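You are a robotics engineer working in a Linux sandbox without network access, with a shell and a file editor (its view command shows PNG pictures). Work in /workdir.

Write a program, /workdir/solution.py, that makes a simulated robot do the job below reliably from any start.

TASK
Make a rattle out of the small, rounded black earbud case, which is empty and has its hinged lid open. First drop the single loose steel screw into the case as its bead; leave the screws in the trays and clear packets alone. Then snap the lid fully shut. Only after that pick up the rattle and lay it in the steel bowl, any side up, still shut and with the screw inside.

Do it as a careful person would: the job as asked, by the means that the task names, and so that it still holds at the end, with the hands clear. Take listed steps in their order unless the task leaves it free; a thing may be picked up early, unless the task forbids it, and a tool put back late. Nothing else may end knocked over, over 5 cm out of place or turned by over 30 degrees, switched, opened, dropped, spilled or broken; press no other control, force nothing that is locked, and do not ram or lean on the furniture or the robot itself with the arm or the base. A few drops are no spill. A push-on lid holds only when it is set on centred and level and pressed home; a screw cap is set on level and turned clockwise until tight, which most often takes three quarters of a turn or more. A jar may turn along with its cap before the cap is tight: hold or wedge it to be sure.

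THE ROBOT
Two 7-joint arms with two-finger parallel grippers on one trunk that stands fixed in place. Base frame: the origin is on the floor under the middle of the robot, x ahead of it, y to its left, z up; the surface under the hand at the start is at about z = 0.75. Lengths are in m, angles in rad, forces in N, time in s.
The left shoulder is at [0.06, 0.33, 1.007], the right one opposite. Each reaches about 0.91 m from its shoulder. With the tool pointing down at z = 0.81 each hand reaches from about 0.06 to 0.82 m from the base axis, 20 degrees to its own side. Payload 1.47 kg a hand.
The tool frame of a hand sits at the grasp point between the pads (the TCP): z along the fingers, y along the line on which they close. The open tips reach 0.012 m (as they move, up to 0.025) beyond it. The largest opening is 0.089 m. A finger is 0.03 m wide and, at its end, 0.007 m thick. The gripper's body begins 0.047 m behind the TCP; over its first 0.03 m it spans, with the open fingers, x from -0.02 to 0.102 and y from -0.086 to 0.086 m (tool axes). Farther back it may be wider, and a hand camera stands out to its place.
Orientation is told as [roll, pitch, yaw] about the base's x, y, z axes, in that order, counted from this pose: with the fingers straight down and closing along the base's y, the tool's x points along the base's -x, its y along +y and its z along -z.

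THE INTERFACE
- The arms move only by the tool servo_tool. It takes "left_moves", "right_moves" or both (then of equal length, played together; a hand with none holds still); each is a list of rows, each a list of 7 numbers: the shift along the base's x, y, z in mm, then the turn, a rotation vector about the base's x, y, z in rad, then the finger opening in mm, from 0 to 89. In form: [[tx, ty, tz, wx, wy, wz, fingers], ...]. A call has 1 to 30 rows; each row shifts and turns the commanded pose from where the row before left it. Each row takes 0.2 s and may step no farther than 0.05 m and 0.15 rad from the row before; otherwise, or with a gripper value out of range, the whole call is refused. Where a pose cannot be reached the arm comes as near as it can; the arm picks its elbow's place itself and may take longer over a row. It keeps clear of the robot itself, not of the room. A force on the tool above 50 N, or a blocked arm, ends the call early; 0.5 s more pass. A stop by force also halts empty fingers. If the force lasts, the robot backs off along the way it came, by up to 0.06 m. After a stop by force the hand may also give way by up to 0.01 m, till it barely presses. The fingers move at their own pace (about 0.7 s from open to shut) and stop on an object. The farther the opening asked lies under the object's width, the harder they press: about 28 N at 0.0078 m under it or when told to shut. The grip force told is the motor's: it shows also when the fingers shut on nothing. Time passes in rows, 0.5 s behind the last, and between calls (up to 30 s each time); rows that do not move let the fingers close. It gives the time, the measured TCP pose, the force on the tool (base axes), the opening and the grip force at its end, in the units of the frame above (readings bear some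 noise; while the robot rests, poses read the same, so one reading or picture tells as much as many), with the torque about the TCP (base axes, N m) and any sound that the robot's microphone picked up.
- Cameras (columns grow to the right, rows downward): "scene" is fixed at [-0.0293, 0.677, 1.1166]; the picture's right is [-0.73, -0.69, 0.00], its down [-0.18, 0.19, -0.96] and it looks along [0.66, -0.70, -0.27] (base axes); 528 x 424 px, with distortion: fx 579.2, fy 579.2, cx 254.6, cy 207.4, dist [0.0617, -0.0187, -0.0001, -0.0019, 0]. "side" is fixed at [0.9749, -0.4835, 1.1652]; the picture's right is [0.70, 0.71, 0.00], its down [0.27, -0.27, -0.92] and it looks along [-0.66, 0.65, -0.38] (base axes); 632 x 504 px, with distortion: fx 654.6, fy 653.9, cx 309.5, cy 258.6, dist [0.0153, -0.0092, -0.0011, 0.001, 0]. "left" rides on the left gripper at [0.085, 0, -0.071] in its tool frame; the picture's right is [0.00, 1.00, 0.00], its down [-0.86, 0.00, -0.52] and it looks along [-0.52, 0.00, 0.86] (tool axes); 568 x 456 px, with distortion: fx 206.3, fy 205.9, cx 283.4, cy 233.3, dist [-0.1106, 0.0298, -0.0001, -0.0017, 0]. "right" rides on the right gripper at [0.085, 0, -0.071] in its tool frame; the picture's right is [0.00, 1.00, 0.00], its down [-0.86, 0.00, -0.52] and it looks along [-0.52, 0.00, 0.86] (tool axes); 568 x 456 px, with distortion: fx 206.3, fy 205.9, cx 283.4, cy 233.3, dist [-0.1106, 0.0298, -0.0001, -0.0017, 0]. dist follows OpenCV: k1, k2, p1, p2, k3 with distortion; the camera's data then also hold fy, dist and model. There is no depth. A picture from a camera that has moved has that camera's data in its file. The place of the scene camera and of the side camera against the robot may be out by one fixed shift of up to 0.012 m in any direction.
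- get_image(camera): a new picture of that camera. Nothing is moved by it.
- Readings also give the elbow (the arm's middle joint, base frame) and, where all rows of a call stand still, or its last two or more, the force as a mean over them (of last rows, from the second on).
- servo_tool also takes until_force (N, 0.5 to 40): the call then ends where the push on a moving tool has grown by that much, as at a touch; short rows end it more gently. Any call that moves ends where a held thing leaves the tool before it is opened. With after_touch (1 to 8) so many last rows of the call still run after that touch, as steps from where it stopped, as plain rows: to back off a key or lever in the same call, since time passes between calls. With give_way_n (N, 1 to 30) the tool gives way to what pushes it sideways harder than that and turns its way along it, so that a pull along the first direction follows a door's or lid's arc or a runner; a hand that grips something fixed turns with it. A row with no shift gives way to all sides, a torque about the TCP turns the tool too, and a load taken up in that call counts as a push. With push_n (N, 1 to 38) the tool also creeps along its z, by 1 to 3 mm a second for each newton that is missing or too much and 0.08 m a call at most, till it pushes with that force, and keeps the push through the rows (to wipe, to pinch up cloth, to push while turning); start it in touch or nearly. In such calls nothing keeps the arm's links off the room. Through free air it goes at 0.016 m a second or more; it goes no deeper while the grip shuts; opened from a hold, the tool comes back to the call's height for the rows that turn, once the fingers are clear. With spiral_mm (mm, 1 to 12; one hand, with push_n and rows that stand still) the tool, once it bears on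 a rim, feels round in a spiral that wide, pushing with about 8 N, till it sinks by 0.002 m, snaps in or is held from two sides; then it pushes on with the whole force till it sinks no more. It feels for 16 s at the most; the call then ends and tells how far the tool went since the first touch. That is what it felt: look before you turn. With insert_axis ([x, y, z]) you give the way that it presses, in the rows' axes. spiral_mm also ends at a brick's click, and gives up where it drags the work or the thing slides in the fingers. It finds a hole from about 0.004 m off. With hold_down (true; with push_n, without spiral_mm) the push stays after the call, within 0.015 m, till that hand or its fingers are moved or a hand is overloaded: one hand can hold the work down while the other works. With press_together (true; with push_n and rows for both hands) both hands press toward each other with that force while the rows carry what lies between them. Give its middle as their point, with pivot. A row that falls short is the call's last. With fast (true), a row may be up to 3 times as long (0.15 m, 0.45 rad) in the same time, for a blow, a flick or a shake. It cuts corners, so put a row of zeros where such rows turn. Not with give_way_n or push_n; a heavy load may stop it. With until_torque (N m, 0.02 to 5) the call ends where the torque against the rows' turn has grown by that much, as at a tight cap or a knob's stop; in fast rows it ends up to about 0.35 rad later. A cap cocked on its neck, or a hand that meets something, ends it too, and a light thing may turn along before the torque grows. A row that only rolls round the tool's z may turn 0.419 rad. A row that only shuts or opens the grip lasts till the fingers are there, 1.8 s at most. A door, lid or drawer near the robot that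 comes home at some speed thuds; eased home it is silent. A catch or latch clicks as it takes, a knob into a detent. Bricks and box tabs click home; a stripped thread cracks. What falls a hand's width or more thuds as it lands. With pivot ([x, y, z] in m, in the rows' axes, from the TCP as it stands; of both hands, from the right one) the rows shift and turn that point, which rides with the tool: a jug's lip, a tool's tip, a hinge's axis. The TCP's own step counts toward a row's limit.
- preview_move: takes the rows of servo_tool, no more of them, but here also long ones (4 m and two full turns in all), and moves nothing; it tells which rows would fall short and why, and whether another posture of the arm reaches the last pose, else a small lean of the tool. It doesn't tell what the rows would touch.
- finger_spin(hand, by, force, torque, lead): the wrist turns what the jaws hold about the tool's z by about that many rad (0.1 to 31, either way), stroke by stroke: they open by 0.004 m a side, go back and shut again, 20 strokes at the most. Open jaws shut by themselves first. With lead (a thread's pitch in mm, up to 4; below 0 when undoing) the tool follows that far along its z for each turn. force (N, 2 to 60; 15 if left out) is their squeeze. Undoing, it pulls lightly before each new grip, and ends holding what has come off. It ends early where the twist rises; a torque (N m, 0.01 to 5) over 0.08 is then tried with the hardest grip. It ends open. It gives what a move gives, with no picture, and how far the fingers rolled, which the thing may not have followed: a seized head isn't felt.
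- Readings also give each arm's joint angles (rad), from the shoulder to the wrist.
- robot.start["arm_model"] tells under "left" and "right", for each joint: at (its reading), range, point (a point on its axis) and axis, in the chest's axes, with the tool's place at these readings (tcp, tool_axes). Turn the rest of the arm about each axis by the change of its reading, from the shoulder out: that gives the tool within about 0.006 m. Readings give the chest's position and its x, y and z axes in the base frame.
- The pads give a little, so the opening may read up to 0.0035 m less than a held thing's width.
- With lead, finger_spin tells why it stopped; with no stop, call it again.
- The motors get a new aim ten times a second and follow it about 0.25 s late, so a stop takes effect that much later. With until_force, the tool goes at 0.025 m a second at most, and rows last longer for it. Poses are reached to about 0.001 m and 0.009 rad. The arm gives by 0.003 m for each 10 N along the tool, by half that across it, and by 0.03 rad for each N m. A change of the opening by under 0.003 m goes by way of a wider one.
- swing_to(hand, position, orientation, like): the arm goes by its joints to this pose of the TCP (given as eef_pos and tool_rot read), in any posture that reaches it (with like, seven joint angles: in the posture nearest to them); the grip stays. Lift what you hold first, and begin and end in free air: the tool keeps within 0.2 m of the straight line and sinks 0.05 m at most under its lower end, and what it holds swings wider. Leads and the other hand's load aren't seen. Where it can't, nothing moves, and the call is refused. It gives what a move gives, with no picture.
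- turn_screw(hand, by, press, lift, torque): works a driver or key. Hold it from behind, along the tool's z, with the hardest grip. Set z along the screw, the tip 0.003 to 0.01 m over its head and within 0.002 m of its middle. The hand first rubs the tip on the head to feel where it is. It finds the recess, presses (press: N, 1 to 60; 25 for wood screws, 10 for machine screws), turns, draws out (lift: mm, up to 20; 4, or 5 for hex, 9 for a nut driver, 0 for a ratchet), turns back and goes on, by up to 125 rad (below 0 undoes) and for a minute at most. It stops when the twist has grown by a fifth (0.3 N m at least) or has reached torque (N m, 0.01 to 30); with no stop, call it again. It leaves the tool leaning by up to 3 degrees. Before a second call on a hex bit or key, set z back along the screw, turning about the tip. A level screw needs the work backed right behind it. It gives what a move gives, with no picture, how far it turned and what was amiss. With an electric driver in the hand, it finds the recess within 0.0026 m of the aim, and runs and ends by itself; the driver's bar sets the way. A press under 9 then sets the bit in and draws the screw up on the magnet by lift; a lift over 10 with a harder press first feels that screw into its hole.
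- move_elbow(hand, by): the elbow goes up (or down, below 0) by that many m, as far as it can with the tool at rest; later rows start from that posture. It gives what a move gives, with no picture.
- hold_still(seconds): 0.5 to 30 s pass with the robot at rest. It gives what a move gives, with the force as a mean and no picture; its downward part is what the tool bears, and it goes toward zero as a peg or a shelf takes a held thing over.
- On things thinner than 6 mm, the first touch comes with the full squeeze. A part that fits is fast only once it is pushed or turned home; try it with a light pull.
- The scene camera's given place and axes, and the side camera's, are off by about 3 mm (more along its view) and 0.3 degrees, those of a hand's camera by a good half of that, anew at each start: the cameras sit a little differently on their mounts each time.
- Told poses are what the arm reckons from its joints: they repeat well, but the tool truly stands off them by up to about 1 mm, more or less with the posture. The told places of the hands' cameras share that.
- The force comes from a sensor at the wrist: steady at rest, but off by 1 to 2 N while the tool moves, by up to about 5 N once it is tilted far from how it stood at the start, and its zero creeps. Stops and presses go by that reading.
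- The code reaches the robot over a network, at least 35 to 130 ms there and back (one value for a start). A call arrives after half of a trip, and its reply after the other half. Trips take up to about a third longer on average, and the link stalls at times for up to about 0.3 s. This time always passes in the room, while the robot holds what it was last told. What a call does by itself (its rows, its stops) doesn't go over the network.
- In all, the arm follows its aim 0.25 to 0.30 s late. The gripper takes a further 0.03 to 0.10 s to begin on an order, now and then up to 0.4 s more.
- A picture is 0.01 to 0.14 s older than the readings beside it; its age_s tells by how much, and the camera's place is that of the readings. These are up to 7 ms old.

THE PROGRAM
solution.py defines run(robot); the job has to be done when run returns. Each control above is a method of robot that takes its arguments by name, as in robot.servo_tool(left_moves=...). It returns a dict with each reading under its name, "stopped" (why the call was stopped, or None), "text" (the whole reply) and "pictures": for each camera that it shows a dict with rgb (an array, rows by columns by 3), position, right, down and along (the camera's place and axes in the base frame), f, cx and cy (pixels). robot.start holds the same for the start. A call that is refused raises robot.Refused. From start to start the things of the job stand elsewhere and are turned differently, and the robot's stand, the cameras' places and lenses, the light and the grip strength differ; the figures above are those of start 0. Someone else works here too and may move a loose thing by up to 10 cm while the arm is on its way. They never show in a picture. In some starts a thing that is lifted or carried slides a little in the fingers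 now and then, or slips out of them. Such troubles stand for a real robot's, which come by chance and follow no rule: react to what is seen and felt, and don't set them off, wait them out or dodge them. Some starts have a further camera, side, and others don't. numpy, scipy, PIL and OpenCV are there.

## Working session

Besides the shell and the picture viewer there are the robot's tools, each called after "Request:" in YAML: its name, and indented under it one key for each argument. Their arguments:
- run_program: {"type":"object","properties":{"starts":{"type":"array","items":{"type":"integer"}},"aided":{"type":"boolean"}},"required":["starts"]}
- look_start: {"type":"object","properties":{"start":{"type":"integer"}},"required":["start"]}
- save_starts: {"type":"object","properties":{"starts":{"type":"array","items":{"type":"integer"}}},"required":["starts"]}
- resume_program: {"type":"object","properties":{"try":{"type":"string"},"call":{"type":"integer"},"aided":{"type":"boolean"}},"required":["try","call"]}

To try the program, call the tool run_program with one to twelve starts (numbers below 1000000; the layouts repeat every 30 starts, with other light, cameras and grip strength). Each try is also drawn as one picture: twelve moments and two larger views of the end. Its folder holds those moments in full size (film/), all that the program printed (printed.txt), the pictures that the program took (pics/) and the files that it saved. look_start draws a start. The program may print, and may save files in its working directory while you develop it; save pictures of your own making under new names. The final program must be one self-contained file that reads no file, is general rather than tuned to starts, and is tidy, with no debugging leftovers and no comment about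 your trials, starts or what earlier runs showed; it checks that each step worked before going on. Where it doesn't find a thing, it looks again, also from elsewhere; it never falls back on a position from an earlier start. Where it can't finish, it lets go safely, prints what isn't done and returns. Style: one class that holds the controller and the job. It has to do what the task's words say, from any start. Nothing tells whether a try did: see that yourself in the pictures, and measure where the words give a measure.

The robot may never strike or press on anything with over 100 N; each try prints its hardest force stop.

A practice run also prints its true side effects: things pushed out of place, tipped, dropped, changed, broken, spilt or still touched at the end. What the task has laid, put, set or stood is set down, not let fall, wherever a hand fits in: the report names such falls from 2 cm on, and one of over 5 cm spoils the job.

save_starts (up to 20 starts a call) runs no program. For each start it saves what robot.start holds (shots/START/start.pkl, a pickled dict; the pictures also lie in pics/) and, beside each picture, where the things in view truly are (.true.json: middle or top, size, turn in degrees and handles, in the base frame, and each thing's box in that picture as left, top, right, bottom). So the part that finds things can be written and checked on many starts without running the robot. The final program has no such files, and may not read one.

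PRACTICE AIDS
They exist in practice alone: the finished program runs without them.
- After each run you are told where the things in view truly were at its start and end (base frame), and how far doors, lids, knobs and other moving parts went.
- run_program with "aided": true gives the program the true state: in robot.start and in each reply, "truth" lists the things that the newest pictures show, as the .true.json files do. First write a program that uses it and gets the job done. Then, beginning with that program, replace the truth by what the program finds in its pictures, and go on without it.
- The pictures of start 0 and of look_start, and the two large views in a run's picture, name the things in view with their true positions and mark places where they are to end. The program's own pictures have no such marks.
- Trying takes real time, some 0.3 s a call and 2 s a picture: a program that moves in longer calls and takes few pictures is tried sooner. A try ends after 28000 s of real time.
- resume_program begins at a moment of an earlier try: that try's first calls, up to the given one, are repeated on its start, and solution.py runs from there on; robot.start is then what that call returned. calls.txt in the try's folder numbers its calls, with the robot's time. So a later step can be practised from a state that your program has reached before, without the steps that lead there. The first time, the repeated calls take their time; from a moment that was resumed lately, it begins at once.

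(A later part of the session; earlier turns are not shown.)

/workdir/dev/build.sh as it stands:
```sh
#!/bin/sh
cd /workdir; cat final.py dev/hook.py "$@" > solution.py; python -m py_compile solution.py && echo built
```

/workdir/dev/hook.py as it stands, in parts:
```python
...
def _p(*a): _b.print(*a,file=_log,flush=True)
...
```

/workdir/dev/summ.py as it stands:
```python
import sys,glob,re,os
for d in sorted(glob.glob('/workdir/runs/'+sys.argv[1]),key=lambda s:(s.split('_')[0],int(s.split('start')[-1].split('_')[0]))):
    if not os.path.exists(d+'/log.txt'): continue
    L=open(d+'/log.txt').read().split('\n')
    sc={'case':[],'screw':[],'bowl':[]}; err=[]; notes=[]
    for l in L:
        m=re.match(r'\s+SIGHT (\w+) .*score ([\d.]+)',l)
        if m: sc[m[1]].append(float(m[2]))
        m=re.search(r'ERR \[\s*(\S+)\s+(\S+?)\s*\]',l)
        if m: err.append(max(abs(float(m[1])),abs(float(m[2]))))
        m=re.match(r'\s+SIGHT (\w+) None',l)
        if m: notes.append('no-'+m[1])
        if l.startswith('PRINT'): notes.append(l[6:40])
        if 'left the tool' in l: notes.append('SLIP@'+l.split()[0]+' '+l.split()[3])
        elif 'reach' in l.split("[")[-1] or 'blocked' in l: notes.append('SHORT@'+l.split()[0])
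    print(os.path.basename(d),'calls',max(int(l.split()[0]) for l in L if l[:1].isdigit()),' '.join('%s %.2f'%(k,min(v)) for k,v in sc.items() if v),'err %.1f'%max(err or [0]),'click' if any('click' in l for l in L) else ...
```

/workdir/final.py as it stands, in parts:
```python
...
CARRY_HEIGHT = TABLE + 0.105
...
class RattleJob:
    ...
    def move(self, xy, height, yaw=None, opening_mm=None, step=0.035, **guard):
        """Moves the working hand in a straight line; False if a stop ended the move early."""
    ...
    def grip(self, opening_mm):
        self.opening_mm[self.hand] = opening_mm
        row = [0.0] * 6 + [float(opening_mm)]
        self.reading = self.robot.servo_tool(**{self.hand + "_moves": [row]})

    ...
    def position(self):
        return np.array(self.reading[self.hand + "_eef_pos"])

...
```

Request:
run_program:
  starts: [3,4,8,11,22,23,24,25,26,29]
  aided: true

```text
start 3: the program ran to its end; ended at 118 s after 64 calls; force stops 0; side effects: none; picture: runs/014_start3/film.png
truly, at the start (base frame, m): screw middle [0.58, 0.004, 0.752], turned 98.0 degrees; earbud case middle [0.549, -0.067, 0.76], turned -42.0 degrees; earbud case lid middle [0.57, -0.044, 0.789], turned to 100.0 degrees (shut 0.0, open 100.0); steel bowl middle [0.439, 0.16, 0.773], turned -106.0 degrees; blanking plate middle [0.604, 0.074, 0.768], turned 180.0 degrees; blanking plate middle [0.668, 0.085, 0.782], turned -97.0 degrees; blanking plate middle [0.653, 0.077, 0.766], turned 37.0 degrees; blanking plate middle [0.656, 0.05, 0.765], turned -180.0 degrees; green bottle cap middle [0.641, 0.012, 0.762], turned -90.0 degrees; black phone middle [0.649, -0.099, 0.759], turned -71.0 degrees; blanking plate middle [0.692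, 0.089, 0.764], turned -97.0 degrees; jute sacking middle [0.674, -0.294, 0.76], its own corners [[0.472, -0.065, 0.753], [0.569, -0.596, 0.752], [0.899, -0.536, 0.754], [0.796, -0.027, 0.754]], 70% lying open; fennel sachet middle [0.655, 0.011, 0.754], its own corners [[0.614, 0.046, 0.754], [0.614, -0.024, 0.754], [0.695, -0.024, 0.754], [0.695, 0.046, 0.754]], 100% lying open; blanking plate middle [0.726, 0.061, 0.774], turned 152.0 degrees; socket insert middle [0.721, 0.072, 0.76], turned 7.0 degrees; small oil bottle middle [0.753, -0.054, 0.765], turned 111.0 degrees
truly, at the end (base frame, m): screw middle [0.444, 0.158, 0.765], turned -151.0 degrees; earbud case middle [0.439, 0.161, 0.764], turned 116.0 degrees; earbud case lid middle [0.439, 0.162, 0.778], turned to -0.0 degrees (shut 0.0, open 100.0); steel bowl middle [0.439, 0.16, 0.773], turned -106.0 degrees; clear wrapper middle [0.684, 0.475, 0.754], its own corners [[0.713, 0.418, 0.752], [0.73, 0.517, 0.752], [0.66, 0.533, 0.755], [0.635, 0.436, 0.752]], 98% lying open; jute sacking middle [0.674, -0.294, 0.76], its own corners [[0.472, -0.064, 0.753], [0.569, -0.596, 0.752], [0.899, -0.536, 0.754], [0.796, -0.027, 0.754]], 70% lying open; green card scrap middle [0.66, 0.584, 0.753], its own corners [[0.631, 0.6, 0.753], [0.666, 0.551, 0.753], [0.689, 0.568, 0.752], [0.654, 0.616, 0.754]], 100% lying open
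truly, parts that move: earbud case lid turns from 0 (shut) to 100 (open) degrees: 100 at the start, -0 to 100 on the way, -0 at the end; piano switch rocker turns from 0 (shut) to 10 (open) degrees: 0 at the start, 0 to 0 on the way, 0 at the end
The rattle lies shut in the bowl.

start 4: the program ran to its end; ended at 134 s after 76 calls; force stops 0; side effects: none; picture: runs/014_start4/film.png
truly, at the start (base frame, m): screw middle [0.442, 0.001, 0.752], turned -125.0 degrees; earbud case middle [0.549, -0.117, 0.76], turned -42.0 degrees; earbud case lid middle [0.57, -0.094, 0.789], turned to 100.0 degrees (shut 0.0, open 100.0); steel bowl middle [0.431, 0.157, 0.773], turned 179.0 degrees; blanking plate middle [0.604, 0.024, 0.768], turned 180.0 degrees; blanking plate middle [0.668, 0.035, 0.782], turned -97.0 degrees; blanking plate middle [0.653, 0.027, 0.766], turned 37.0 degrees; blanking plate middle [0.656, 0.0, 0.765], turned -180.0 degrees; green bottle cap middle [0.641, -0.038, 0.762], turned -90.0 degrees; blanking plate middle [0.692, 0.039, 0.764], turned -97.0 degrees; fennel sachet middle [0.655, -0.039, 0.754], its own corners [[0.614, -0.004, 0.754], [0.614, -0.074, 0.754], [0.695, -0.074, 0.754], [0.695, -0.004, 0.754]], 100% lying open; blanking plate middle [0.726, 0.011, 0.774], turned 152.0 degrees; socket insert middle [0.721, 0.022, 0.76], turned 7.0 degrees; black phone middle [0.649, -0.149, 0.759], turned -71.0 degrees; piano switch rocker middle [0.779, 0.223, 0.771], turned to 0.0 degrees (shut 0.0, open 10.0); jute sacking middle [0.674, -0.344, 0.76], its own corners [[0.472, -0.115, 0.753], [0.569, -0.646, 0.752], [0.899, -0.586, 0.754], [0.796, -0.077, 0.754]], 70% lying open
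truly, at the end (base frame, m): screw middle [0.437, 0.15, 0.765], turned 23.0 degrees; earbud case middle [0.432, 0.158, 0.764], turned 113.0 degrees; earbud case lid middle [0.432, 0.158, 0.778], turned to 0.0 degrees (shut 0.0, open 100.0); steel bowl middle [0.431, 0.157, 0.773], turned 179.0 degrees; jute sacking middle [0.673, -0.344, 0.76], its own corners [[0.471, -0.112, 0.753], [0.569, -0.646, 0.752], [0.899, -0.586, 0.754], [0.796, -0.077, 0.754]], 70% lying open; green card scrap middle [0.66, 0.534, 0.753], its own corners [[0.631, 0.55, 0.753], [0.666, 0.501, 0.753], [0.689, 0.518, 0.752], [0.654, 0.566, 0.754]], 100% lying open; clear wrapper middle [0.684, 0.425, 0.754], its own corners [[0.713, 0.368, 0.752], [0.73, 0.467, 0.752], [0.66, 0.483, 0.755], [0.635, 0.386, 0.752]], 98% lying open
truly, parts that move: earbud case lid turns from 0 (shut) to 100 (open) degrees: 100 at the start, -0 to 100 on the way, 0 at the end; piano switch rocker turns from 0 (shut) to 10 (open) degrees: 0 at the start, 0 to 0 on the way, 0 at the end
The case did not come up with the fingers.
The rattle lies shut in the bowl.

start 8: the program ran to its end; ended at 130 s after 74 calls; force stops 0; side effects: none; picture: runs/014_start8/film.png
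truly, at the start (base frame, m): screw middle [0.418, -0.042, 0.752], turned 180.0 degrees; earbud case middle [0.499, -0.167, 0.76], turned -42.0 degrees; earbud case lid middle [0.52, -0.144, 0.789], turned to 100.0 degrees (shut 0.0, open 100.0); steel bowl middle [0.453, 0.189, 0.773], turned 140.0 degrees; blanking plate middle [0.554, -0.026, 0.768], turned 180.0 degrees; blanking plate middle [0.618, -0.015, 0.782], turned -97.0 degrees; blanking plate middle [0.603, -0.023, 0.766], turned 37.0 degrees; blanking plate middle [0.606, -0.05, 0.765], turned -180.0 degrees; green bottle cap middle [0.591, -0.088, 0.762], turned -90.0 degrees; blanking plate middle [0.642, -0.011, 0.764], turned -97.0 degrees; fennel sachet middle [0.605, -0.089, 0.754], its own corners [[0.564, -0.054, 0.754], [0.564, -0.124, 0.754], [0.645, -0.124, 0.754], [0.645, -0.054, 0.754]], 100% lying open; blanking plate middle [0.676, -0.039, 0.774], turned 152.0 degrees; socket insert middle [0.671, -0.028, 0.76], turned 7.0 degrees; piano switch rocker middle [0.729, 0.173, 0.771], turned to 0.0 degrees (shut 0.0, open 10.0); black phone middle [0.599, -0.199, 0.759], turned -71.0 degrees; wrapped piano switch middle [0.729, 0.173, 0.761], turned 105.0 degrees
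truly, at the end (base frame, m): screw middle [0.406, 0.255, 0.765], turned -171.0 degrees; earbud case middle [0.402, 0.264, 0.764], turned 97.0 degrees; earbud case lid middle [0.403, 0.264, 0.778], turned to -0.0 degrees (shut 0.0, open 100.0); steel bowl middle [0.402, 0.26, 0.773], turned 136.0 degrees; green card scrap middle [0.61, 0.484, 0.753], its own corners [[0.581, 0.5, 0.753], [0.616, 0.451, 0.753], [0.639, 0.468, 0.752], [0.604, 0.516, 0.754]], 100% lying open; jute sacking middle [0.623, -0.394, 0.76], its own corners [[0.42, -0.163, 0.753], [0.518, -0.696, 0.752], [0.849, -0.636, 0.754], [0.746, -0.127, 0.754]], 70% lying open; clear wrapper middle [0.634, 0.375, 0.754], its own corners [[0.663, 0.318, 0.752], [0.68, 0.417, 0.752], [0.61, 0.433, 0.755], [0.585, 0.336, 0.752]], 98% lying open; black phone middle [0.6, -0.2, 0.759], turned -70.0 degrees; clear wrapper middle [0.698, 0.561, 0.755], its own corners [[0.652, 0.536, 0.752], [0.726, 0.518, 0.764], [0.745, 0.582, 0.752], [0.667, 0.605, 0.754]], 95% lying open
truly, parts that move: earbud case lid turns from 0 (shut) to 100 (open) degrees: 100 at the start, -0 to 100 on the way, -0 at the end; piano switch rocker turns from 0 (shut) to 10 (open) degrees: 0 at the start, 0 to 0 on the way, 0 at the end
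The rattle lies shut in the bowl.

start 11: the program ran to its end; ended at 126 s after 68 calls; force stops 0; side effects: none; picture: runs/014_start11/film.png
truly, at the start (base frame, m): screw middle [0.405, 0.152, 0.752], turned 158.0 degrees; earbud case middle [0.549, -0.117, 0.76], turned -42.0 degrees; earbud case lid middle [0.57, -0.094, 0.789], turned to 100.0 degrees (shut 0.0, open 100.0); steel bowl middle [0.506, 0.234, 0.773], turned -17.0 degrees; blanking plate middle [0.604, 0.024, 0.768], turned 180.0 degrees; blanking plate middle [0.668, 0.035, 0.782], turned -97.0 degrees; blanking plate middle [0.653, 0.027, 0.766], turned 37.0 degrees; black phone middle [0.649, -0.149, 0.759], turned -71.0 degrees; blanking plate middle [0.656, 0.0, 0.765], turned -180.0 degrees; blanking plate middle [0.692, 0.039, 0.764], turned -97.0 degrees; green bottle cap middle [0.641, -0.038, 0.762], turned -90.0 degrees; fennel sachet middle [0.655, -0.039, 0.754], its own corners [[0.614, -0.004, 0.754], [0.614, -0.074, 0.754], [0.695, -0.074, 0.754], [0.695, -0.004, 0.754]], 100% lying open; blanking plate middle [0.726, 0.011, 0.774], turned 152.0 degrees; socket insert middle [0.721, 0.022, 0.76], turned 7.0 degrees; jute sacking middle [0.674, -0.344, 0.76], its own corners [[0.472, -0.115, 0.753], [0.569, -0.646, 0.752], [0.899, -0.586, 0.754], [0.796, -0.077, 0.754]], 70% lying open; piano switch rocker middle [0.779, 0.223, 0.771], turned to 0.0 degrees (shut 0.0, open 10.0)
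truly, at the end (base frame, m): screw middle [0.51, 0.224, 0.765], turned -175.0 degrees; earbud case middle [0.506, 0.234, 0.764], turned 97.0 degrees; earbud case lid middle [0.507, 0.234, 0.778], turned to -0.0 degrees (shut 0.0, open 100.0); steel bowl middle [0.506, 0.234, 0.773], turned -17.0 degrees; jute sacking middle [0.673, -0.344, 0.76], its own corners [[0.47, -0.113, 0.753], [0.569, -0.646, 0.752], [0.899, -0.586, 0.754], [0.796, -0.077, 0.754]], 70% lying open; green card scrap middle [0.66, 0.534, 0.753], its own corners [[0.631, 0.55, 0.753], [0.666, 0.501, 0.753], [0.689, 0.518, 0.752], [0.654, 0.566, 0.754]], 100% lying open; clear wrapper middle [0.684, 0.425, 0.754], its own corners [[0.713, 0.368, 0.752], [0.73, 0.467, 0.752], [0.66, 0.483, 0.755], [0.635, 0.386, 0.752]], 98% lying open
truly, parts that move: earbud case lid turns from 0 (shut) to 100 (open) degrees: 100 at the start, -0 to 100 on the way, -0 at the end; piano switch rocker turns from 0 (shut) to 10 (open) degrees: 0 at the start, 0 to 0 on the way, 0 at the end
The rattle lies shut in the bowl.

start 22: the program ran to its end; ended at 144 s after 83 calls; force stops 0; side effects: none; picture: runs/014_start22/film.png
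truly, at the start (base frame, m): screw middle [0.561, 0.021, 0.752], turned 179.0 degrees; earbud case middle [0.599, -0.117, 0.76], turned -42.0 degrees; earbud case lid middle [0.62, -0.094, 0.789], turned to 100.0 degrees (shut 0.0, open 100.0); steel bowl middle [0.479, 0.311, 0.773], turned 64.0 degrees; black phone middle [0.699, -0.149, 0.759], turned -71.0 degrees; blanking plate middle [0.654, 0.024, 0.768], turned 180.0 degrees; jute sacking middle [0.724, -0.344, 0.76], its own corners [[0.522, -0.115, 0.753], [0.619, -0.646, 0.752], [0.949, -0.586, 0.754], [0.846, -0.077, 0.754]], 70% lying open; green bottle cap middle [0.691, -0.038, 0.762], turned -90.0 degrees; blanking plate middle [0.718, 0.035, 0.782], turned -97.0 degrees; blanking plate middle [0.703, 0.027, 0.766], turned 37.0 degrees; fennel sachet middle [0.705, -0.039, 0.754], its own corners [[0.664, -0.004, 0.754], [0.664, -0.074, 0.754], [0.745, -0.074, 0.754], [0.745, -0.004, 0.754]], 100% lying open; blanking plate middle [0.706, 0.0, 0.765], turned -180.0 degrees; blanking plate middle [0.742, 0.039, 0.764], turned -97.0 degrees
truly, at the end (base frame, m): screw middle [0.482, 0.297, 0.765], turned -172.0 degrees; earbud case middle [0.479, 0.312, 0.764], turned 106.0 degrees; earbud case lid middle [0.48, 0.312, 0.778], turned to -0.0 degrees (shut 0.0, open 100.0); steel bowl middle [0.479, 0.311, 0.773], turned 64.0 degrees; jute sacking middle [0.723, -0.344, 0.76], its own corners [[0.52, -0.112, 0.753], [0.619, -0.646, 0.752], [0.949, -0.586, 0.754], [0.844, -0.075, 0.754]], 70% lying open
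truly, parts that move: earbud case lid turns from 0 (shut) to 100 (open) degrees: 100 at the start, -0 to 100 on the way, -0 at the end; piano switch rocker turns from 0 (shut) to 10 (open) degrees: 0 at the start, 0 to 0 on the way, 0 at the end
The case slipped out of the fingers.
The rattle lies shut in the bowl.

start 23: the program ran to its end; ended at 147 s after 80 calls; force stops 0; side effects: none; picture: runs/014_start23/film.png
truly, at the start (base frame, m): screw middle [0.364, 0.206, 0.752], turned 84.0 degrees; earbud case middle [0.499, -0.067, 0.76], turned -42.0 degrees; earbud case lid middle [0.52, -0.044, 0.789], turned to 100.0 degrees (shut 0.0, open 100.0); steel bowl middle [0.509, 0.224, 0.773], turned -22.0 degrees; black phone middle [0.599, -0.099, 0.759], turned -71.0 degrees; jute sacking middle [0.624, -0.294, 0.76], its own corners [[0.422, -0.065, 0.753], [0.519, -0.596, 0.752], [0.849, -0.536, 0.754], [0.746, -0.027, 0.754]], 70% lying open; blanking plate middle [0.554, 0.074, 0.768], turned 180.0 degrees; blanking plate middle [0.618, 0.085, 0.782], turned -97.0 degrees; green bottle cap middle [0.591, 0.012, 0.762], turned -90.0 degrees; blanking plate middle [0.603, 0.077, 0.766], turned 37.0 degrees; fennel sachet middle [0.605, 0.011, 0.754], its own corners [[0.564, 0.046, 0.754], [0.564, -0.024, 0.754], [0.645, -0.024, 0.754], [0.645, 0.046, 0.754]], 100% lying open; blanking plate middle [0.606, 0.05, 0.765], turned -180.0 degrees; blanking plate middle [0.642, 0.089, 0.764], turned -97.0 degrees; small oil bottle middle [0.703, -0.054, 0.765], turned 111.0 degrees; piano switch rocker middle [0.729, 0.273, 0.771], turned to 0.0 degrees (shut 0.0, open 10.0); blanking plate middle [0.676, 0.061, 0.774], turned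 152.0 degrees
truly, at the end (base frame, m): screw middle [0.512, 0.216, 0.765], turned 176.0 degrees; earbud case middle [0.508, 0.226, 0.764], turned 87.0 degrees; earbud case lid middle [0.509, 0.226, 0.778], turned to -0.0 degrees (shut 0.0, open 100.0); steel bowl middle [0.509, 0.224, 0.773], turned -22.0 degrees; jute sacking middle [0.624, -0.294, 0.76], its own corners [[0.421, -0.063, 0.753], [0.519, -0.596, 0.752], [0.849, -0.536, 0.754], [0.746, -0.027, 0.754]], 70% lying open
truly, parts that move: earbud case lid turns from 0 (shut) to 100 (open) degrees: 100 at the start, -0 to 100 on the way, -0 at the end; piano switch rocker turns from 0 (shut) to 10 (open) degrees: 0 at the start, 0 to 0 on the way, 0 at the end
The case did not come up with the fingers.
The rattle lies shut in the bowl.

start 24: the program ran to its end; ended at 122 s after 68 calls; force stops 0; side effects: none; picture: runs/014_start24/film.png
truly, at the start (base frame, m): screw middle [0.409, 0.035, 0.752], turned -110.0 degrees; earbud case middle [0.499, -0.117, 0.76], turned -42.0 degrees; earbud case lid middle [0.52, -0.094, 0.789], turned to 100.0 degrees (shut 0.0, open 100.0); steel bowl middle [0.412, 0.298, 0.773], turned -179.0 degrees; jute sacking middle [0.624, -0.344, 0.76], its own corners [[0.422, -0.115, 0.753], [0.519, -0.646, 0.752], [0.849, -0.586, 0.754], [0.746, -0.077, 0.754]], 70% lying open; black phone middle [0.599, -0.149, 0.759], turned -71.0 degrees; small oil bottle middle [0.703, -0.104, 0.765], turned 111.0 degrees; blanking plate middle [0.554, 0.024, 0.768], turned 180.0 degrees; oil bottle cap middle [0.724, -0.095, 0.766], turned 111.0 degrees; blanking plate middle [0.618, 0.035, 0.782], turned -97.0 degrees; blanking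 plate middle [0.603, 0.027, 0.766], turned 37.0 degrees; green bottle cap middle [0.591, -0.038, 0.762], turned -90.0 degrees; fennel sachet middle [0.605, -0.039, 0.754], its own corners [[0.564, -0.004, 0.754], [0.564, -0.074, 0.754], [0.645, -0.074, 0.754], [0.645, -0.004, 0.754]], 100% lying open; blanking plate middle [0.606, 0.0, 0.765], turned -180.0 degrees; pink string middle [0.722, -0.059, 0.754]; blanking plate middle [0.642, 0.039, 0.764], turned -97.0 degrees
truly, at the end (base frame, m): screw middle [0.411, 0.289, 0.765], turned 11.0 degrees; earbud case middle [0.412, 0.299, 0.764], turned 102.0 degrees; earbud case lid middle [0.413, 0.299, 0.778], turned to -0.0 degrees (shut 0.0, open 100.0); steel bowl middle [0.412, 0.298, 0.773], turned -179.0 degrees; jute sacking middle [0.623, -0.344, 0.76], its own corners [[0.42, -0.113, 0.753], [0.519, -0.646, 0.752], [0.849, -0.586, 0.754], [0.746, -0.077, 0.754]], 70% lying open; clear wrapper middle [0.634, 0.425, 0.754], its own corners [[0.663, 0.368, 0.752], [0.68, 0.467, 0.752], [0.61, 0.483, 0.755], [0.585, 0.386, 0.752]], 98% lying open; black phone middle [0.6, -0.15, 0.759], turned -70.0 degrees
truly, parts that move: earbud case lid turns from 0 (shut) to 100 (open) degrees: 100 at the start, -0 to 100 on the way, -0 at the end; piano switch rocker turns from 0 (shut) to 10 (open) degrees: 0 at the start, 0 to 0 on the way, 0 at the end
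The rattle lies shut in the bowl.

start 25: the program ran to its end; ended at 134 s after 70 calls; force stops 0; side effects: none; picture: runs/014_start25/film.png
truly, at the start (base frame, m): screw middle [0.4, 0.044, 0.752], turned -52.0 degrees; earbud case middle [0.549, -0.117, 0.76], turned -42.0 degrees; earbud case lid middle [0.57, -0.094, 0.789], turned to 100.0 degrees (shut 0.0, open 100.0); steel bowl middle [0.458, 0.249, 0.773], turned 10.0 degrees; blanking plate middle [0.604, 0.024, 0.768], turned 180.0 degrees; blanking plate middle [0.668, 0.035, 0.782], turned -97.0 degrees; blanking plate middle [0.653, 0.027, 0.766], turned 37.0 degrees; blanking plate middle [0.656, 0.0, 0.765], turned -180.0 degrees; blanking plate middle [0.692, 0.039, 0.764], turned -97.0 degrees; green bottle cap middle [0.641, -0.038, 0.762], turned -90.0 degrees; black phone middle [0.649, -0.149, 0.759], turned -71.0 degrees; fennel sachet middle [0.655, -0.039, 0.754], its own corners [[0.614, -0.004, 0.754], [0.614, -0.074, 0.754], [0.695, -0.074, 0.754], [0.695, -0.004, 0.754]], 100% lying open; blanking plate middle [0.726, 0.011, 0.774], turned 152.0 degrees; socket insert middle [0.721, 0.022, 0.76], turned 7.0 degrees; jute sacking middle [0.674, -0.344, 0.76], its own corners [[0.472, -0.115, 0.753], [0.569, -0.646, 0.752], [0.899, -0.586, 0.754], [0.796, -0.077, 0.754]], 70% lying open; piano switch rocker middle [0.779, 0.223, 0.771], turned to 0.0 degrees (shut 0.0, open 10.0)
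truly, at the end (base frame, m): screw middle [0.462, 0.241, 0.765], turned 21.0 degrees; earbud case middle [0.458, 0.25, 0.764], turned 98.0 degrees; earbud case lid middle [0.459, 0.25, 0.778], turned to -0.0 degrees (shut 0.0, open 100.0); steel bowl middle [0.458, 0.249, 0.773], turned 10.0 degrees; jute sacking middle [0.673, -0.344, 0.76], its own corners [[0.471, -0.112, 0.753], [0.569, -0.646, 0.752], [0.899, -0.586, 0.754], [0.796, -0.077, 0.754]], 70% lying open
truly, parts that move: earbud case lid turns from 0 (shut) to 100 (open) degrees: 100 at the start, -0 to 100 on the way, -0 at the end; piano switch rocker turns from 0 (shut) to 10 (open) degrees: 0 at the start, 0 to 0 on the way, 0 at the end
The rattle lies shut in the bowl.

start 26: the program ran to its end; ended at 124 s after 68 calls; force stops 0; side effects: none; picture: runs/014_start26/film.png
truly, at the start (base frame, m): screw middle [0.54, -0.033, 0.752], turned 125.0 degrees; earbud case middle [0.599, -0.117, 0.76], turned -42.0 degrees; earbud case lid middle [0.62, -0.094, 0.789], turned to 100.0 degrees (shut 0.0, open 100.0); steel bowl middle [0.598, 0.29, 0.773], turned -110.0 degrees; black phone middle [0.699, -0.149, 0.759], turned -71.0 degrees; jute sacking middle [0.724, -0.344, 0.76], its own corners [[0.522, -0.115, 0.753], [0.619, -0.646, 0.752], [0.949, -0.586, 0.754], [0.846, -0.077, 0.754]], 70% lying open; green bottle cap middle [0.691, -0.038, 0.762], turned -90.0 degrees; blanking plate middle [0.654, 0.024, 0.768], turned 180.0 degrees; fennel sachet middle [0.705, -0.039, 0.754], its own corners [[0.664, -0.004, 0.754], [0.664, -0.074, 0.754], [0.745, -0.074, 0.754], [0.745, -0.004, 0.754]], 100% lying open; blanking plate middle [0.706, 0.0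, 0.765], turned -180.0 degrees; blanking plate middle [0.718, 0.035, 0.782], turned -97.0 degrees; blanking plate middle [0.703, 0.027, 0.766], turned 37.0 degrees; small oil bottle middle [0.803, -0.104, 0.765], turned 111.0 degrees; blanking plate middle [0.742, 0.039, 0.764], turned -97.0 degrees; oil bottle cap middle [0.824, -0.095, 0.766], turned 111.0 degrees; blanking plate middle [0.776, 0.011, 0.774], turned 152.0 degrees
truly, at the end (base frame, m): earbud case middle [0.599, 0.29, 0.764], turned 91.0 degrees; earbud case lid middle [0.6, 0.29, 0.778], turned to -0.0 degrees (shut 0.0, open 100.0); steel bowl middle [0.598, 0.29, 0.773], turned -110.0 degrees; jute sacking middle [0.723, -0.344, 0.76], its own corners [[0.521, -0.112, 0.753], [0.619, -0.646, 0.752], [0.949, -0.586, 0.754], [0.846, -0.077, 0.754]], 70% lying open
truly, parts that move: earbud case lid turns from 0 (shut) to 100 (open) degrees: 100 at the start, -0 to 100 on the way, -0 at the end; piano switch rocker turns from 0 (shut) to 10 (open) degrees: 0 at the start, 0 to 0 on the way, 0 at the end
The rattle lies shut in the bowl.

start 29: the program ran to its end; ended at 114 s after 64 calls; force stops 0; side effects: none; picture: runs/014_start29/film.png
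truly, at the start (base frame, m): screw middle [0.467, 0.059, 0.752], turned -114.0 degrees; earbud case middle [0.499, -0.167, 0.76], turned -42.0 degrees; earbud case lid middle [0.52, -0.144, 0.789], turned to 100.0 degrees (shut 0.0, open 100.0); steel bowl middle [0.498, 0.156, 0.773], turned 17.0 degrees; jute sacking middle [0.624, -0.394, 0.76], its own corners [[0.422, -0.165, 0.753], [0.518, -0.696, 0.752], [0.849, -0.636, 0.754], [0.746, -0.127, 0.754]], 70% lying open; black phone middle [0.599, -0.199, 0.759], turned -71.0 degrees; blanking plate middle [0.554, -0.026, 0.768], turned 180.0 degrees; blanking plate middle [0.618, -0.015, 0.782], turned -97.0 degrees; blanking plate middle [0.603, -0.023, 0.766], turned 37.0 degrees; blanking plate middle [0.606, -0.05, 0.765], turned -180.0 degrees; green bottle cap middle [0.591, -0.088, 0.762], turned -90.0 degrees; blanking plate middle [0.642, -0.011, 0.764], turned -97.0 degrees; fennel sachet middle [0.605, -0.089, 0.754], its own corners [[0.564, -0.054, 0.754], [0.564, -0.124, 0.754], [0.645, -0.124, 0.754], [0.645, -0.054, 0.754]], 100% lying open; small oil bottle middle [0.703, -0.154, 0.765], turned 111.0 degrees; blanking plate middle [0.676, -0.039, 0.774], turned 152.0 degrees
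truly, at the end (base frame, m): screw middle [0.499, 0.146, 0.765], turned 23.0 degrees; earbud case middle [0.498, 0.158, 0.764], turned 90.0 degrees; earbud case lid middle [0.499, 0.158, 0.779], turned to 0.0 degrees (shut 0.0, open 100.0); steel bowl middle [0.498, 0.156, 0.773], turned 17.0 degrees; jute sacking middle [0.623, -0.394, 0.76], its own corners [[0.42, -0.162, 0.753], [0.518, -0.696, 0.752], [0.849, -0.636, 0.754], [0.746, -0.127, 0.754]], 70% lying open; green card scrap middle [0.61, 0.484, 0.753], its own corners [[0.581, 0.5, 0.753], [0.616, 0.451, 0.753], [0.639, 0.468, 0.752], [0.604, 0.516, 0.754]], 100% lying open; clear wrapper middle [0.634, 0.375, 0.754], its own corners [[0.663, 0.318, 0.752], [0.68, 0.417, 0.752], [0.61, 0.433, 0.755], [0.585, 0.336, 0.752]], 98% lying open; black phone middle [0.6, -0.2, 0.759], turned -70.0 degrees; clear wrapper middle [0.698, 0.561, 0.755], its own corners [[0.652, 0.536, 0.752], [0.726, 0.518, 0.764], [0.745, 0.582, 0.752], [0.667, 0.605, 0.754]], 95% lying open
truly, parts that move: earbud case lid turns from 0 (shut) to 100 (open) degrees: 100 at the start, -0 to 100 on the way, 0 at the end; piano switch rocker turns from 0 (shut) to 10 (open) degrees: 0 at the start, 0 to 0 on the way, 0 at the end
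The rattle lies shut in the bowl.
```

```bash
cd /workdir && python dev/summ.py '014*'
```

```text
014_start3 calls 64 case 0.82 screw 25.82 bowl 0.50 err 2.0 click ['hold 20', 'in u-5 v-3 z0.761 y-42', 'The rattle lies shut in the bowl.']
014_start4 calls 76 case 0.83 screw 31.42 bowl 0.61 err 2.2 click ['hold 27', 'in u-10 v1 z0.761 y-42', 'SLIP@53 carry_rattle>pick_case>rise>move', 'The case did not come up with the ', 'The rattle lies shut in the bowl.']
014_start8 calls 74 case 0.77 screw 17.10 bowl 0.61 err 2.5 click ['hold 27', 'in u-9 v-4 z0.762 y-46', 'no-bowl', 'The rattle lies shut in the bowl.']
014_start11 calls 68 case 0.79 screw 13.74 bowl 0.60 err 2.2 click ['hold 27', 'in u-11 v-2 z0.761 y-42', 'The rattle lies shut in the bowl.']
014_start22 calls 83 case 0.76 screw 16.40 bowl 0.59 err 3.3 click ['hold 27', 'in u-8 v-3 z0.762 y-42', 'SLIP@58 lay_in_bowl>find_in_passing>look>move', 'The case slipped out of the finger', 'The rattle lies shut in the bowl.']
014_start23 calls 80 case 0.79 screw 31.84 bowl 0.62 err 2.2 click ['hold 27', 'in u-12 v-4 z0.761 y-42', 'SLIP@57 carry_rattle>pick_case>rise>move', 'The case did not come up with the ', 'The rattle lies shut in the bowl.']
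014_start24 calls 68 case 0.74 screw 31.99 bowl 0.64 err 2.8 click ['hold 27', 'in u-10 v3 z0.761 y-42', 'The rattle lies shut in the bowl.']
014_start25 calls 70 case 0.79 screw 18.87 bowl 0.61 err 1.3 click ['hold 27', 'in u-10 v-2 z0.761 y-42', 'The rattle lies shut in the bowl.']
014_start26 calls 68 case 0.82 screw 27.71 bowl 0.64 err 2.5 click ['hold 27', 'in u-9 v-4 z0.761 y-42', 'The rattle lies shut in the bowl.']
014_start29 calls 64 case 0.83 screw 32.34 bowl 0.64 err 2.7 click ['hold 27', 'in u-13 v-1 z0.762 y-42', 'The rattle lies shut in the bowl.']
```

```bash
cd /workdir && for s in 4 23; do echo == $s; grep -A9 -B4 "left the tool" runs/014_start$s/log.txt | sed 's/ J \[[^]]*\]//' | cut -c1-260; done; echo == 22;  grep -A22 -B4 "left the tool" runs/014_start22/log.txt | sed 's/ J \[[^]]*\]//' | cut -c1-260; echo == 8; grep -A14 "pick_screw>grip" runs/014_start8/log.txt | sed 's/ J \[[^]]*\]//' | cut -c1-220
```

```text
== 4
49 86.0 r carry_rattle>pick_case>move [0.5496, -0.1156, 0.8558] [0.004, -0.007, 2.423] F [-0.1, -0.3, 0.1] gap 0.066 
50 87.0 r carry_rattle>pick_case>move [0.5479, -0.1157, 0.8138] [0.002, 0.005, 2.426] F [-0.2, 0.0, 0.2] gap 0.066 
51 89.1 r carry_rattle>pick_case>move [0.5498, -0.117, 0.7786] [-0.002, -0.002, 2.424] F [0.0, 0.0, 0.2] gap 0.066 
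52 90.9 r carry_rattle>pick_case>grip [0.55, -0.117, 0.7788] [-0.004, 0.0, 2.424] F [-0.1, 0.0, 0.4] gap 0.042 
53 93.3 r carry_rattle>pick_case>rise>move [0.5499, -0.1167, 0.8555] [0.0, -0.003, 2.424] F [0.0, -0.1, 0.0] gap 0.0 ['stopped in row 6 (right hand): the held thing left the tool; the commanded pose is now the measured one']
54 94.1 r carry_rattle>pick_case>rise>move [0.5498, -0.1167, 0.8553] [0.0, -0.003, 2.424] F [0.0, -0.1, 0.1] gap 0.0 
PRINT The case did not come up with the fingers.
55 96.5 r find>examine>look>move [0.4723, -0.1514, 0.8549] [0.002, 0.005, -2.731] F [-0.3, 0.0, -0.3] gap 0.0 
56 PIC find>examine>look
   SIGHT case [ 0.5485 -0.1198] 320 score 0.89 False ERR [ 0.5 -0.8] 1
57 99.3 r find>examine>look>move [0.3795, 0.0892, 0.8545] [-0.005, -0.004, -2.225] F [-0.5, -1.0, -0.3] gap 0.0 
58 PIC carry_rattle>find>examine>look
   SIGHT bowl [0.432 0.156] 0 score 0.62  ERR [ 1. -1.] 1
59 101.6 r find>examine>look>move [0.4711, -0.1534, 0.8554] [-0.003, 0.007, -2.731] F [-0.1, 0.0, -0.1] gap 0.0 
== 23
53 101.3 l carry_rattle>pick_case>move [0.4993, -0.0657, 0.8541] [0.006, 0.003, 2.428] F [-0.2, 0.0, 0.2] gap 0.066 
54 102.3 l carry_rattle>pick_case>move [0.4995, -0.0656, 0.8144] [-0.002, -0.002, 2.426] F [-0.3, 0.3, -0.2] gap 0.0663 
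55 104.6 l carry_rattle>pick_case>move [0.4998, -0.0652, 0.7794] [-0.002, -0.002, 2.427] F [0.2, 0.0, -0.1] gap 0.066 
56 106.3 l carry_rattle>pick_case>grip [0.4999, -0.0653, 0.7793] [-0.002, 0.0, 2.427] F [0.0, -0.1, 0.1] gap 0.0422 
57 109.0 l carry_rattle>pick_case>rise>move [0.4997, -0.0656, 0.8549] [-0.002, 0.002, 2.428] F [0.2, 0.1, 0.1] gap 0.0 ['stopped in row 6 (left hand): the held thing left the tool; the commanded pose is now the measured one']
58 109.9 l carry_rattle>pick_case>rise>move [0.4998, -0.0656, 0.855] [-0.002, 0.002, 2.428] F [0.1, 0.1, 0.1] gap 0.0 
PRINT The case did not come up with the fingers.
59 111.1 l find>examine>look>move [0.4378, -0.0089, 0.8547] [0.0, 0.0, 2.411] F [-0.3, 0.3, 0.0] gap 0.0 
60 PIC find>examine>look
   SIGHT case [ 0.4985 -0.0662] 317 score 0.87 False ERR [0.5 0.8] 3
61 113.8 l find>examine>look>move [0.4243, 0.2441, 0.8548] [0.005, 0.0, 2.908] F [-0.1, 0.0, 0.1] gap 0.0 
62 PIC carry_rattle>find>examine>look
   SIGHT bowl [0.508 0.224] 0 score 0.62  ERR [-1.  0.] 22
63 117.0 l find>examine>look>move [0.4364, -0.0085, 0.8555] [-0.004, -0.003, 2.412] F [0.2, 0.2, -0.2] gap 0.0 
== 22
54 98.1 l carry_rattle>pick_case>move [0.5997, -0.1165, 0.8137] [-0.003, 0.002, 2.48] F [0.2, -0.1, -0.1] gap 0.0665 
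55 100.1 l carry_rattle>pick_case>move [0.5997, -0.1162, 0.7791] [-0.003, 0.002, 2.48] F [-0.1, -0.1, -0.2] gap 0.0665 
56 102.6 l carry_rattle>pick_case>grip [0.5995, -0.1163, 0.779] [-0.003, 0.002, 2.48] F [0.1, 0.0, -0.1] gap 0.0421 
57 104.6 l carry_rattle>pick_case>rise>move [0.6004, -0.1162, 0.8557] [0.0, -0.007, 2.48] F [0.3, 0.3, 0.7] gap 0.0283 
58 105.5 l lay_in_bowl>find_in_passing>look>move [0.5995, -0.1137, 0.8552] [-0.002, 0.0, 2.499] F [-0.2, 0.6, -0.5] gap 0.0 ['stopped in row 2 (left hand): the held thing left the tool; the commanded pose is now the measured one']
59 PIC carry_rattle>lay_in_bowl>find_in_passing>look
PRINT The case slipped out of the fingers.
60 106.8 l find>examine>look>move [0.5331, -0.0608, 0.8554] [0.0, -0.002, 2.45] F [-0.2, 0.0, 0.1] gap 0.0 
61 PIC find>examine>look
   SIGHT case [ 0.6125 -0.1112] 322 score 0.82 False ERR [ 1.5 -2.2] 1
62 108.1 l find>examine>look>move [0.546, -0.0587, 0.8549] [-0.002, 0.0, 2.463] F [-0.1, -0.1, 0.0] gap 0.0 
63 PIC find>examine>look
   SIGHT case [ 0.6118 -0.1102] 323 score 0.82 False ERR [ 0.8 -1.2] 2
64 111.5 l find>examine>look>move [0.3947, 0.3145, 0.8548] [0.005, 0.001, 3.094] F [-0.4, 0.4, -0.1] gap 0.0 
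65 PIC carry_rattle>find>examine>look
   SIGHT bowl [0.48  0.309] 0 score 0.59  ERR [ 1. -2.] -64
66 114.8 l find>examine>look>move [0.5465, -0.0575, 0.8542] [-0.003, -0.007, 2.468] F [0.7, 0.5, 0.3] gap 0.0 
67 PIC find_for_trip>find>examine>look
   SIGHT case [ 0.6113 -0.111 ] 323 score 0.82 False ERR [ 0.3 -1.9] 2
68 116.4 l carry_rattle>pick_case>move [0.6091, -0.1101, 0.8554] [-0.002, 0.005, 2.496] F [-0.1, 0.0, 0.4] gap 0.0665 
69 117.4 l carry_rattle>pick_case>move [0.6106, -0.1092, 0.8146] [0.0, 0.0, 2.496] F [-0.2, -0.5, 0.3] gap 0.0665 
70 119.6 l carry_rattle>pick_case>move [0.6093, -0.1098, 0.7789] [0.0, 0.0, 2.496] F [0.0, -0.1, 0.2] gap 0.066 
71 121.3 l carry_rattle>pick_case>grip [0.6093, -0.1098, 0.7791] [0.0, 0.0, 2.496] F [-0.2, 0.2, 0.3] gap 0.0421 
72 123.1 l carry_rattle>pick_case>rise>move [0.6089, -0.1102, 0.8534] [0.0, 0.0, 2.496] F [0.1, -0.2, -0.9] gap 0.0421 
73 127.7 l lay_in_bowl>find_in_passing>look>move [0.5026, 0.2283, 0.856] [0.002, 0.0, -1.292] F [0.3, 0.3, -0.6] gap 0.0421 
74 PIC carry_rattle>lay_in_bowl>find_in_passing>look
   SIGHT bowl [0.48 0.31] 0 score 0.62  ERR [ 1. -1.] -64
== 8
25 47.6 r load_screw>pick_screw>grip [0.4197, -0.0422, 0.7755] [0.002, 0.0, -1.574] F [0.1, -0.4, 4.8] gap 0.0179 
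26 49.5 r load_screw>pick_screw>rise>move [0.4191, -0.0425, 0.854] [0.0, 0.0, -1.573] F [0.1, -0.3, 0.1] gap 0.0179 
27 53.6 r drop_screw>find_in_passing>look>move [0.4372, -0.1088, 0.8554] [-0.005, -0.004, 2.403] F [0.3, 0.0, -0.2] gap 0.0179 
28 PIC load_screw>drop_screw>find_in_passing>look
   SIGHT case [ 0.4995 -0.1662] 317 score 0.83 True ERR [0.5 0.8] -1
29 55.3 r load_screw>drop_screw>move [0.4895, -0.1614, 0.8552] [0.002, 0.003, 2.395] F [0.2, 0.1, 0.1] gap 0.0179 
30 56.3 r load_screw>drop_screw>move [0.4904, -0.1601, 0.8122] [0.002, 0.004, 2.396] F [0.1, -0.1, 0.1] gap 0.0179 
31 57.7 r load_screw>drop_screw>move [0.4893, -0.1609, 0.7979] [0.002, -0.009, 2.396] F [-0.1, -0.4, -0.1] gap 0.0179 
32 59.0 r load_screw>drop_screw>grip [0.4894, -0.1611, 0.798] [0.002, -0.009, 2.396] F [0.1, -0.3, 0.0] gap 0.0213 
33 60.5 r load_screw>drop_screw>rise>move [0.489, -0.1611, 0.8542] [-0.002, 0.007, 2.395] F [0.2, 0.0, -0.1] gap 0.0213 
34 62.9 r find>examine>look>move [0.4202, -0.1963, 0.8555] [0.0, 0.0, -2.785] F [-0.1, -0.1, 0.1] gap 0.0213 
35 PIC find>examine>look
   SIGHT case [ 0.5    -0.1642] 314 score 0.85 True ERR [-0.  -0.2] -0
   ONCASE namespace(xy=array([ 0.49179003, -0.15920749]), turn=7.110098885335951, ground=0.767, inside=True) [0.491, -0.16, 0.762] {'right': np.complex128(0.0007485728228001689-0.0012033298853659689j)}
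PRINT in u-9 v-4 z0.762 y-46
```

View /workdir/runs/014_start22/film.png

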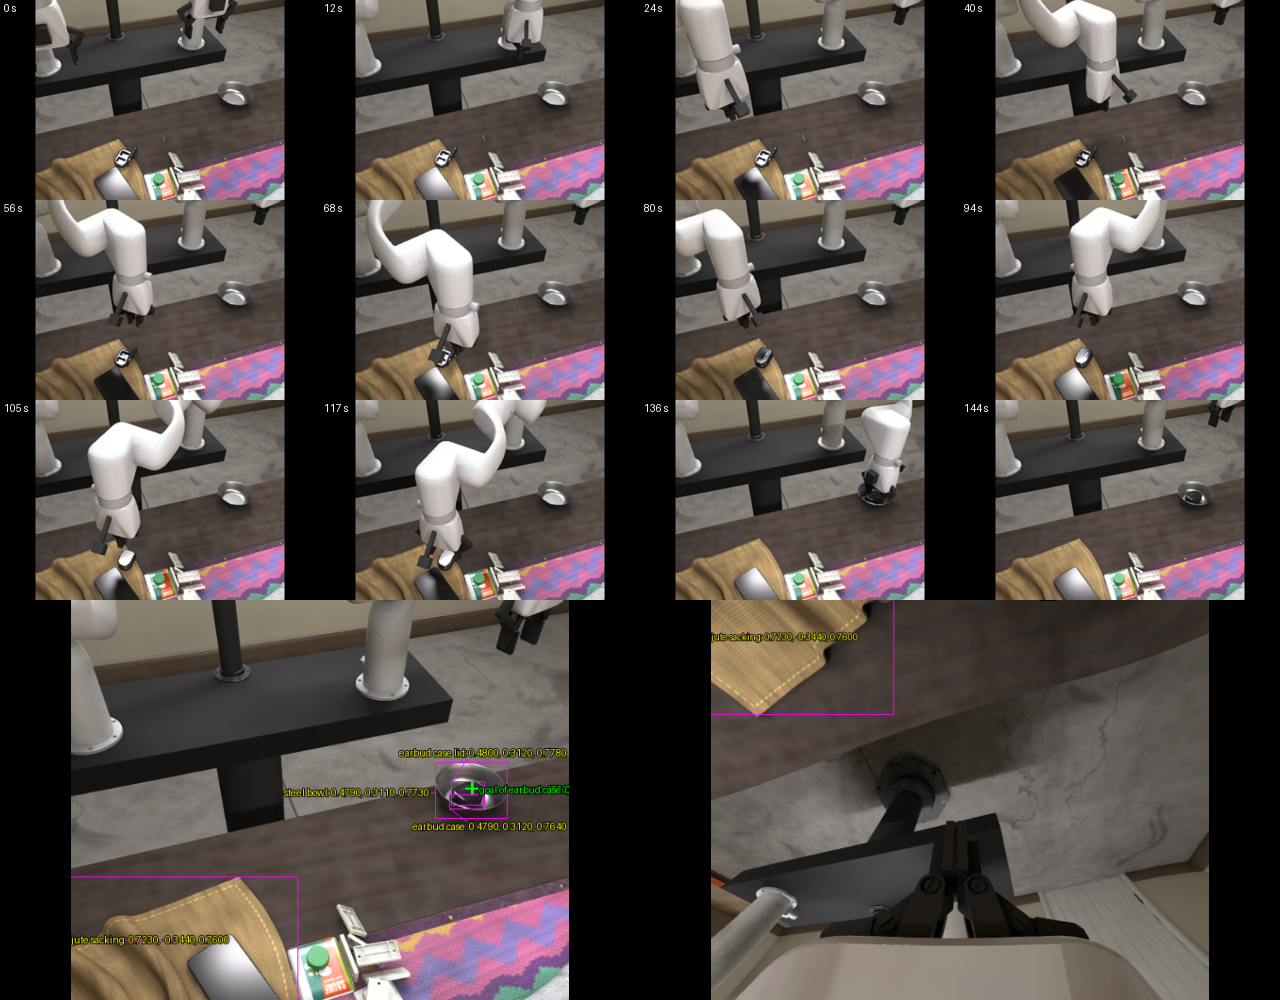

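```bash
cd /workdir && cat > dev/x6.py <<'EOF'
import random
MAX_STEPS=40
class _X(_Dev):
    left=7
    def find_in_passing(s,thing,yaw):
        if thing!='bowl' or s.left==0: return super().find_in_passing(thing,yaw)
        T=s.robot.T
        if not hasattr(s,'home'): s.home=s.position()[:2]; random.seed(int(s.home[0]*1e5)+int(s.place['bowl'][1]*1e3))
        s.left-=1; b=s.place['bowl']; d=(b-s.home)/np.linalg.norm(b-s.home); n=np.linalg.norm(b-s.home)
        f=[n-0.055,n-0.075,n*0.5,n*0.3,0.05,0.02,0.0][s.left]
        xy=s.home+d*f
        s.move(xy,CARRY_HEIGHT,s.reading[s.hand+'_tool_rot'][2]+random.uniform(-.5,.5))
        t=random.uniform(0,0.7); a=random.uniform(0,6.28)
        s.reading=s.robot.servo_tool(**{s.hand+'_moves':[[0,0,0,t/5*math.cos(a),t/5*math.sin(a),0,0]]*5})
        s.grip(55)
        s.reading=s.robot.servo_tool(**{s.hand+'_moves':[[0,0,0,-t/5*math.cos(a),-t/5*math.sin(a),0,55]]*5})
        s.grip(0); s.robot.get_image(camera='scene'); c=T['earbud case']
        _p('PRINT DROP %d t%.0f'%(s.left,math.degrees(t))); _p('RES',s.left,'tilted %.0f'%math.degrees(t),'fell by',np.round(1000*(c['centre'][:2]-xy)),c,'lid',T['earbud case lid']['now'],T['steel bowl']['centre'])
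        return None
_JOB=_X
EOF
dev/build.sh dev/x6.py
```

```text
built
```

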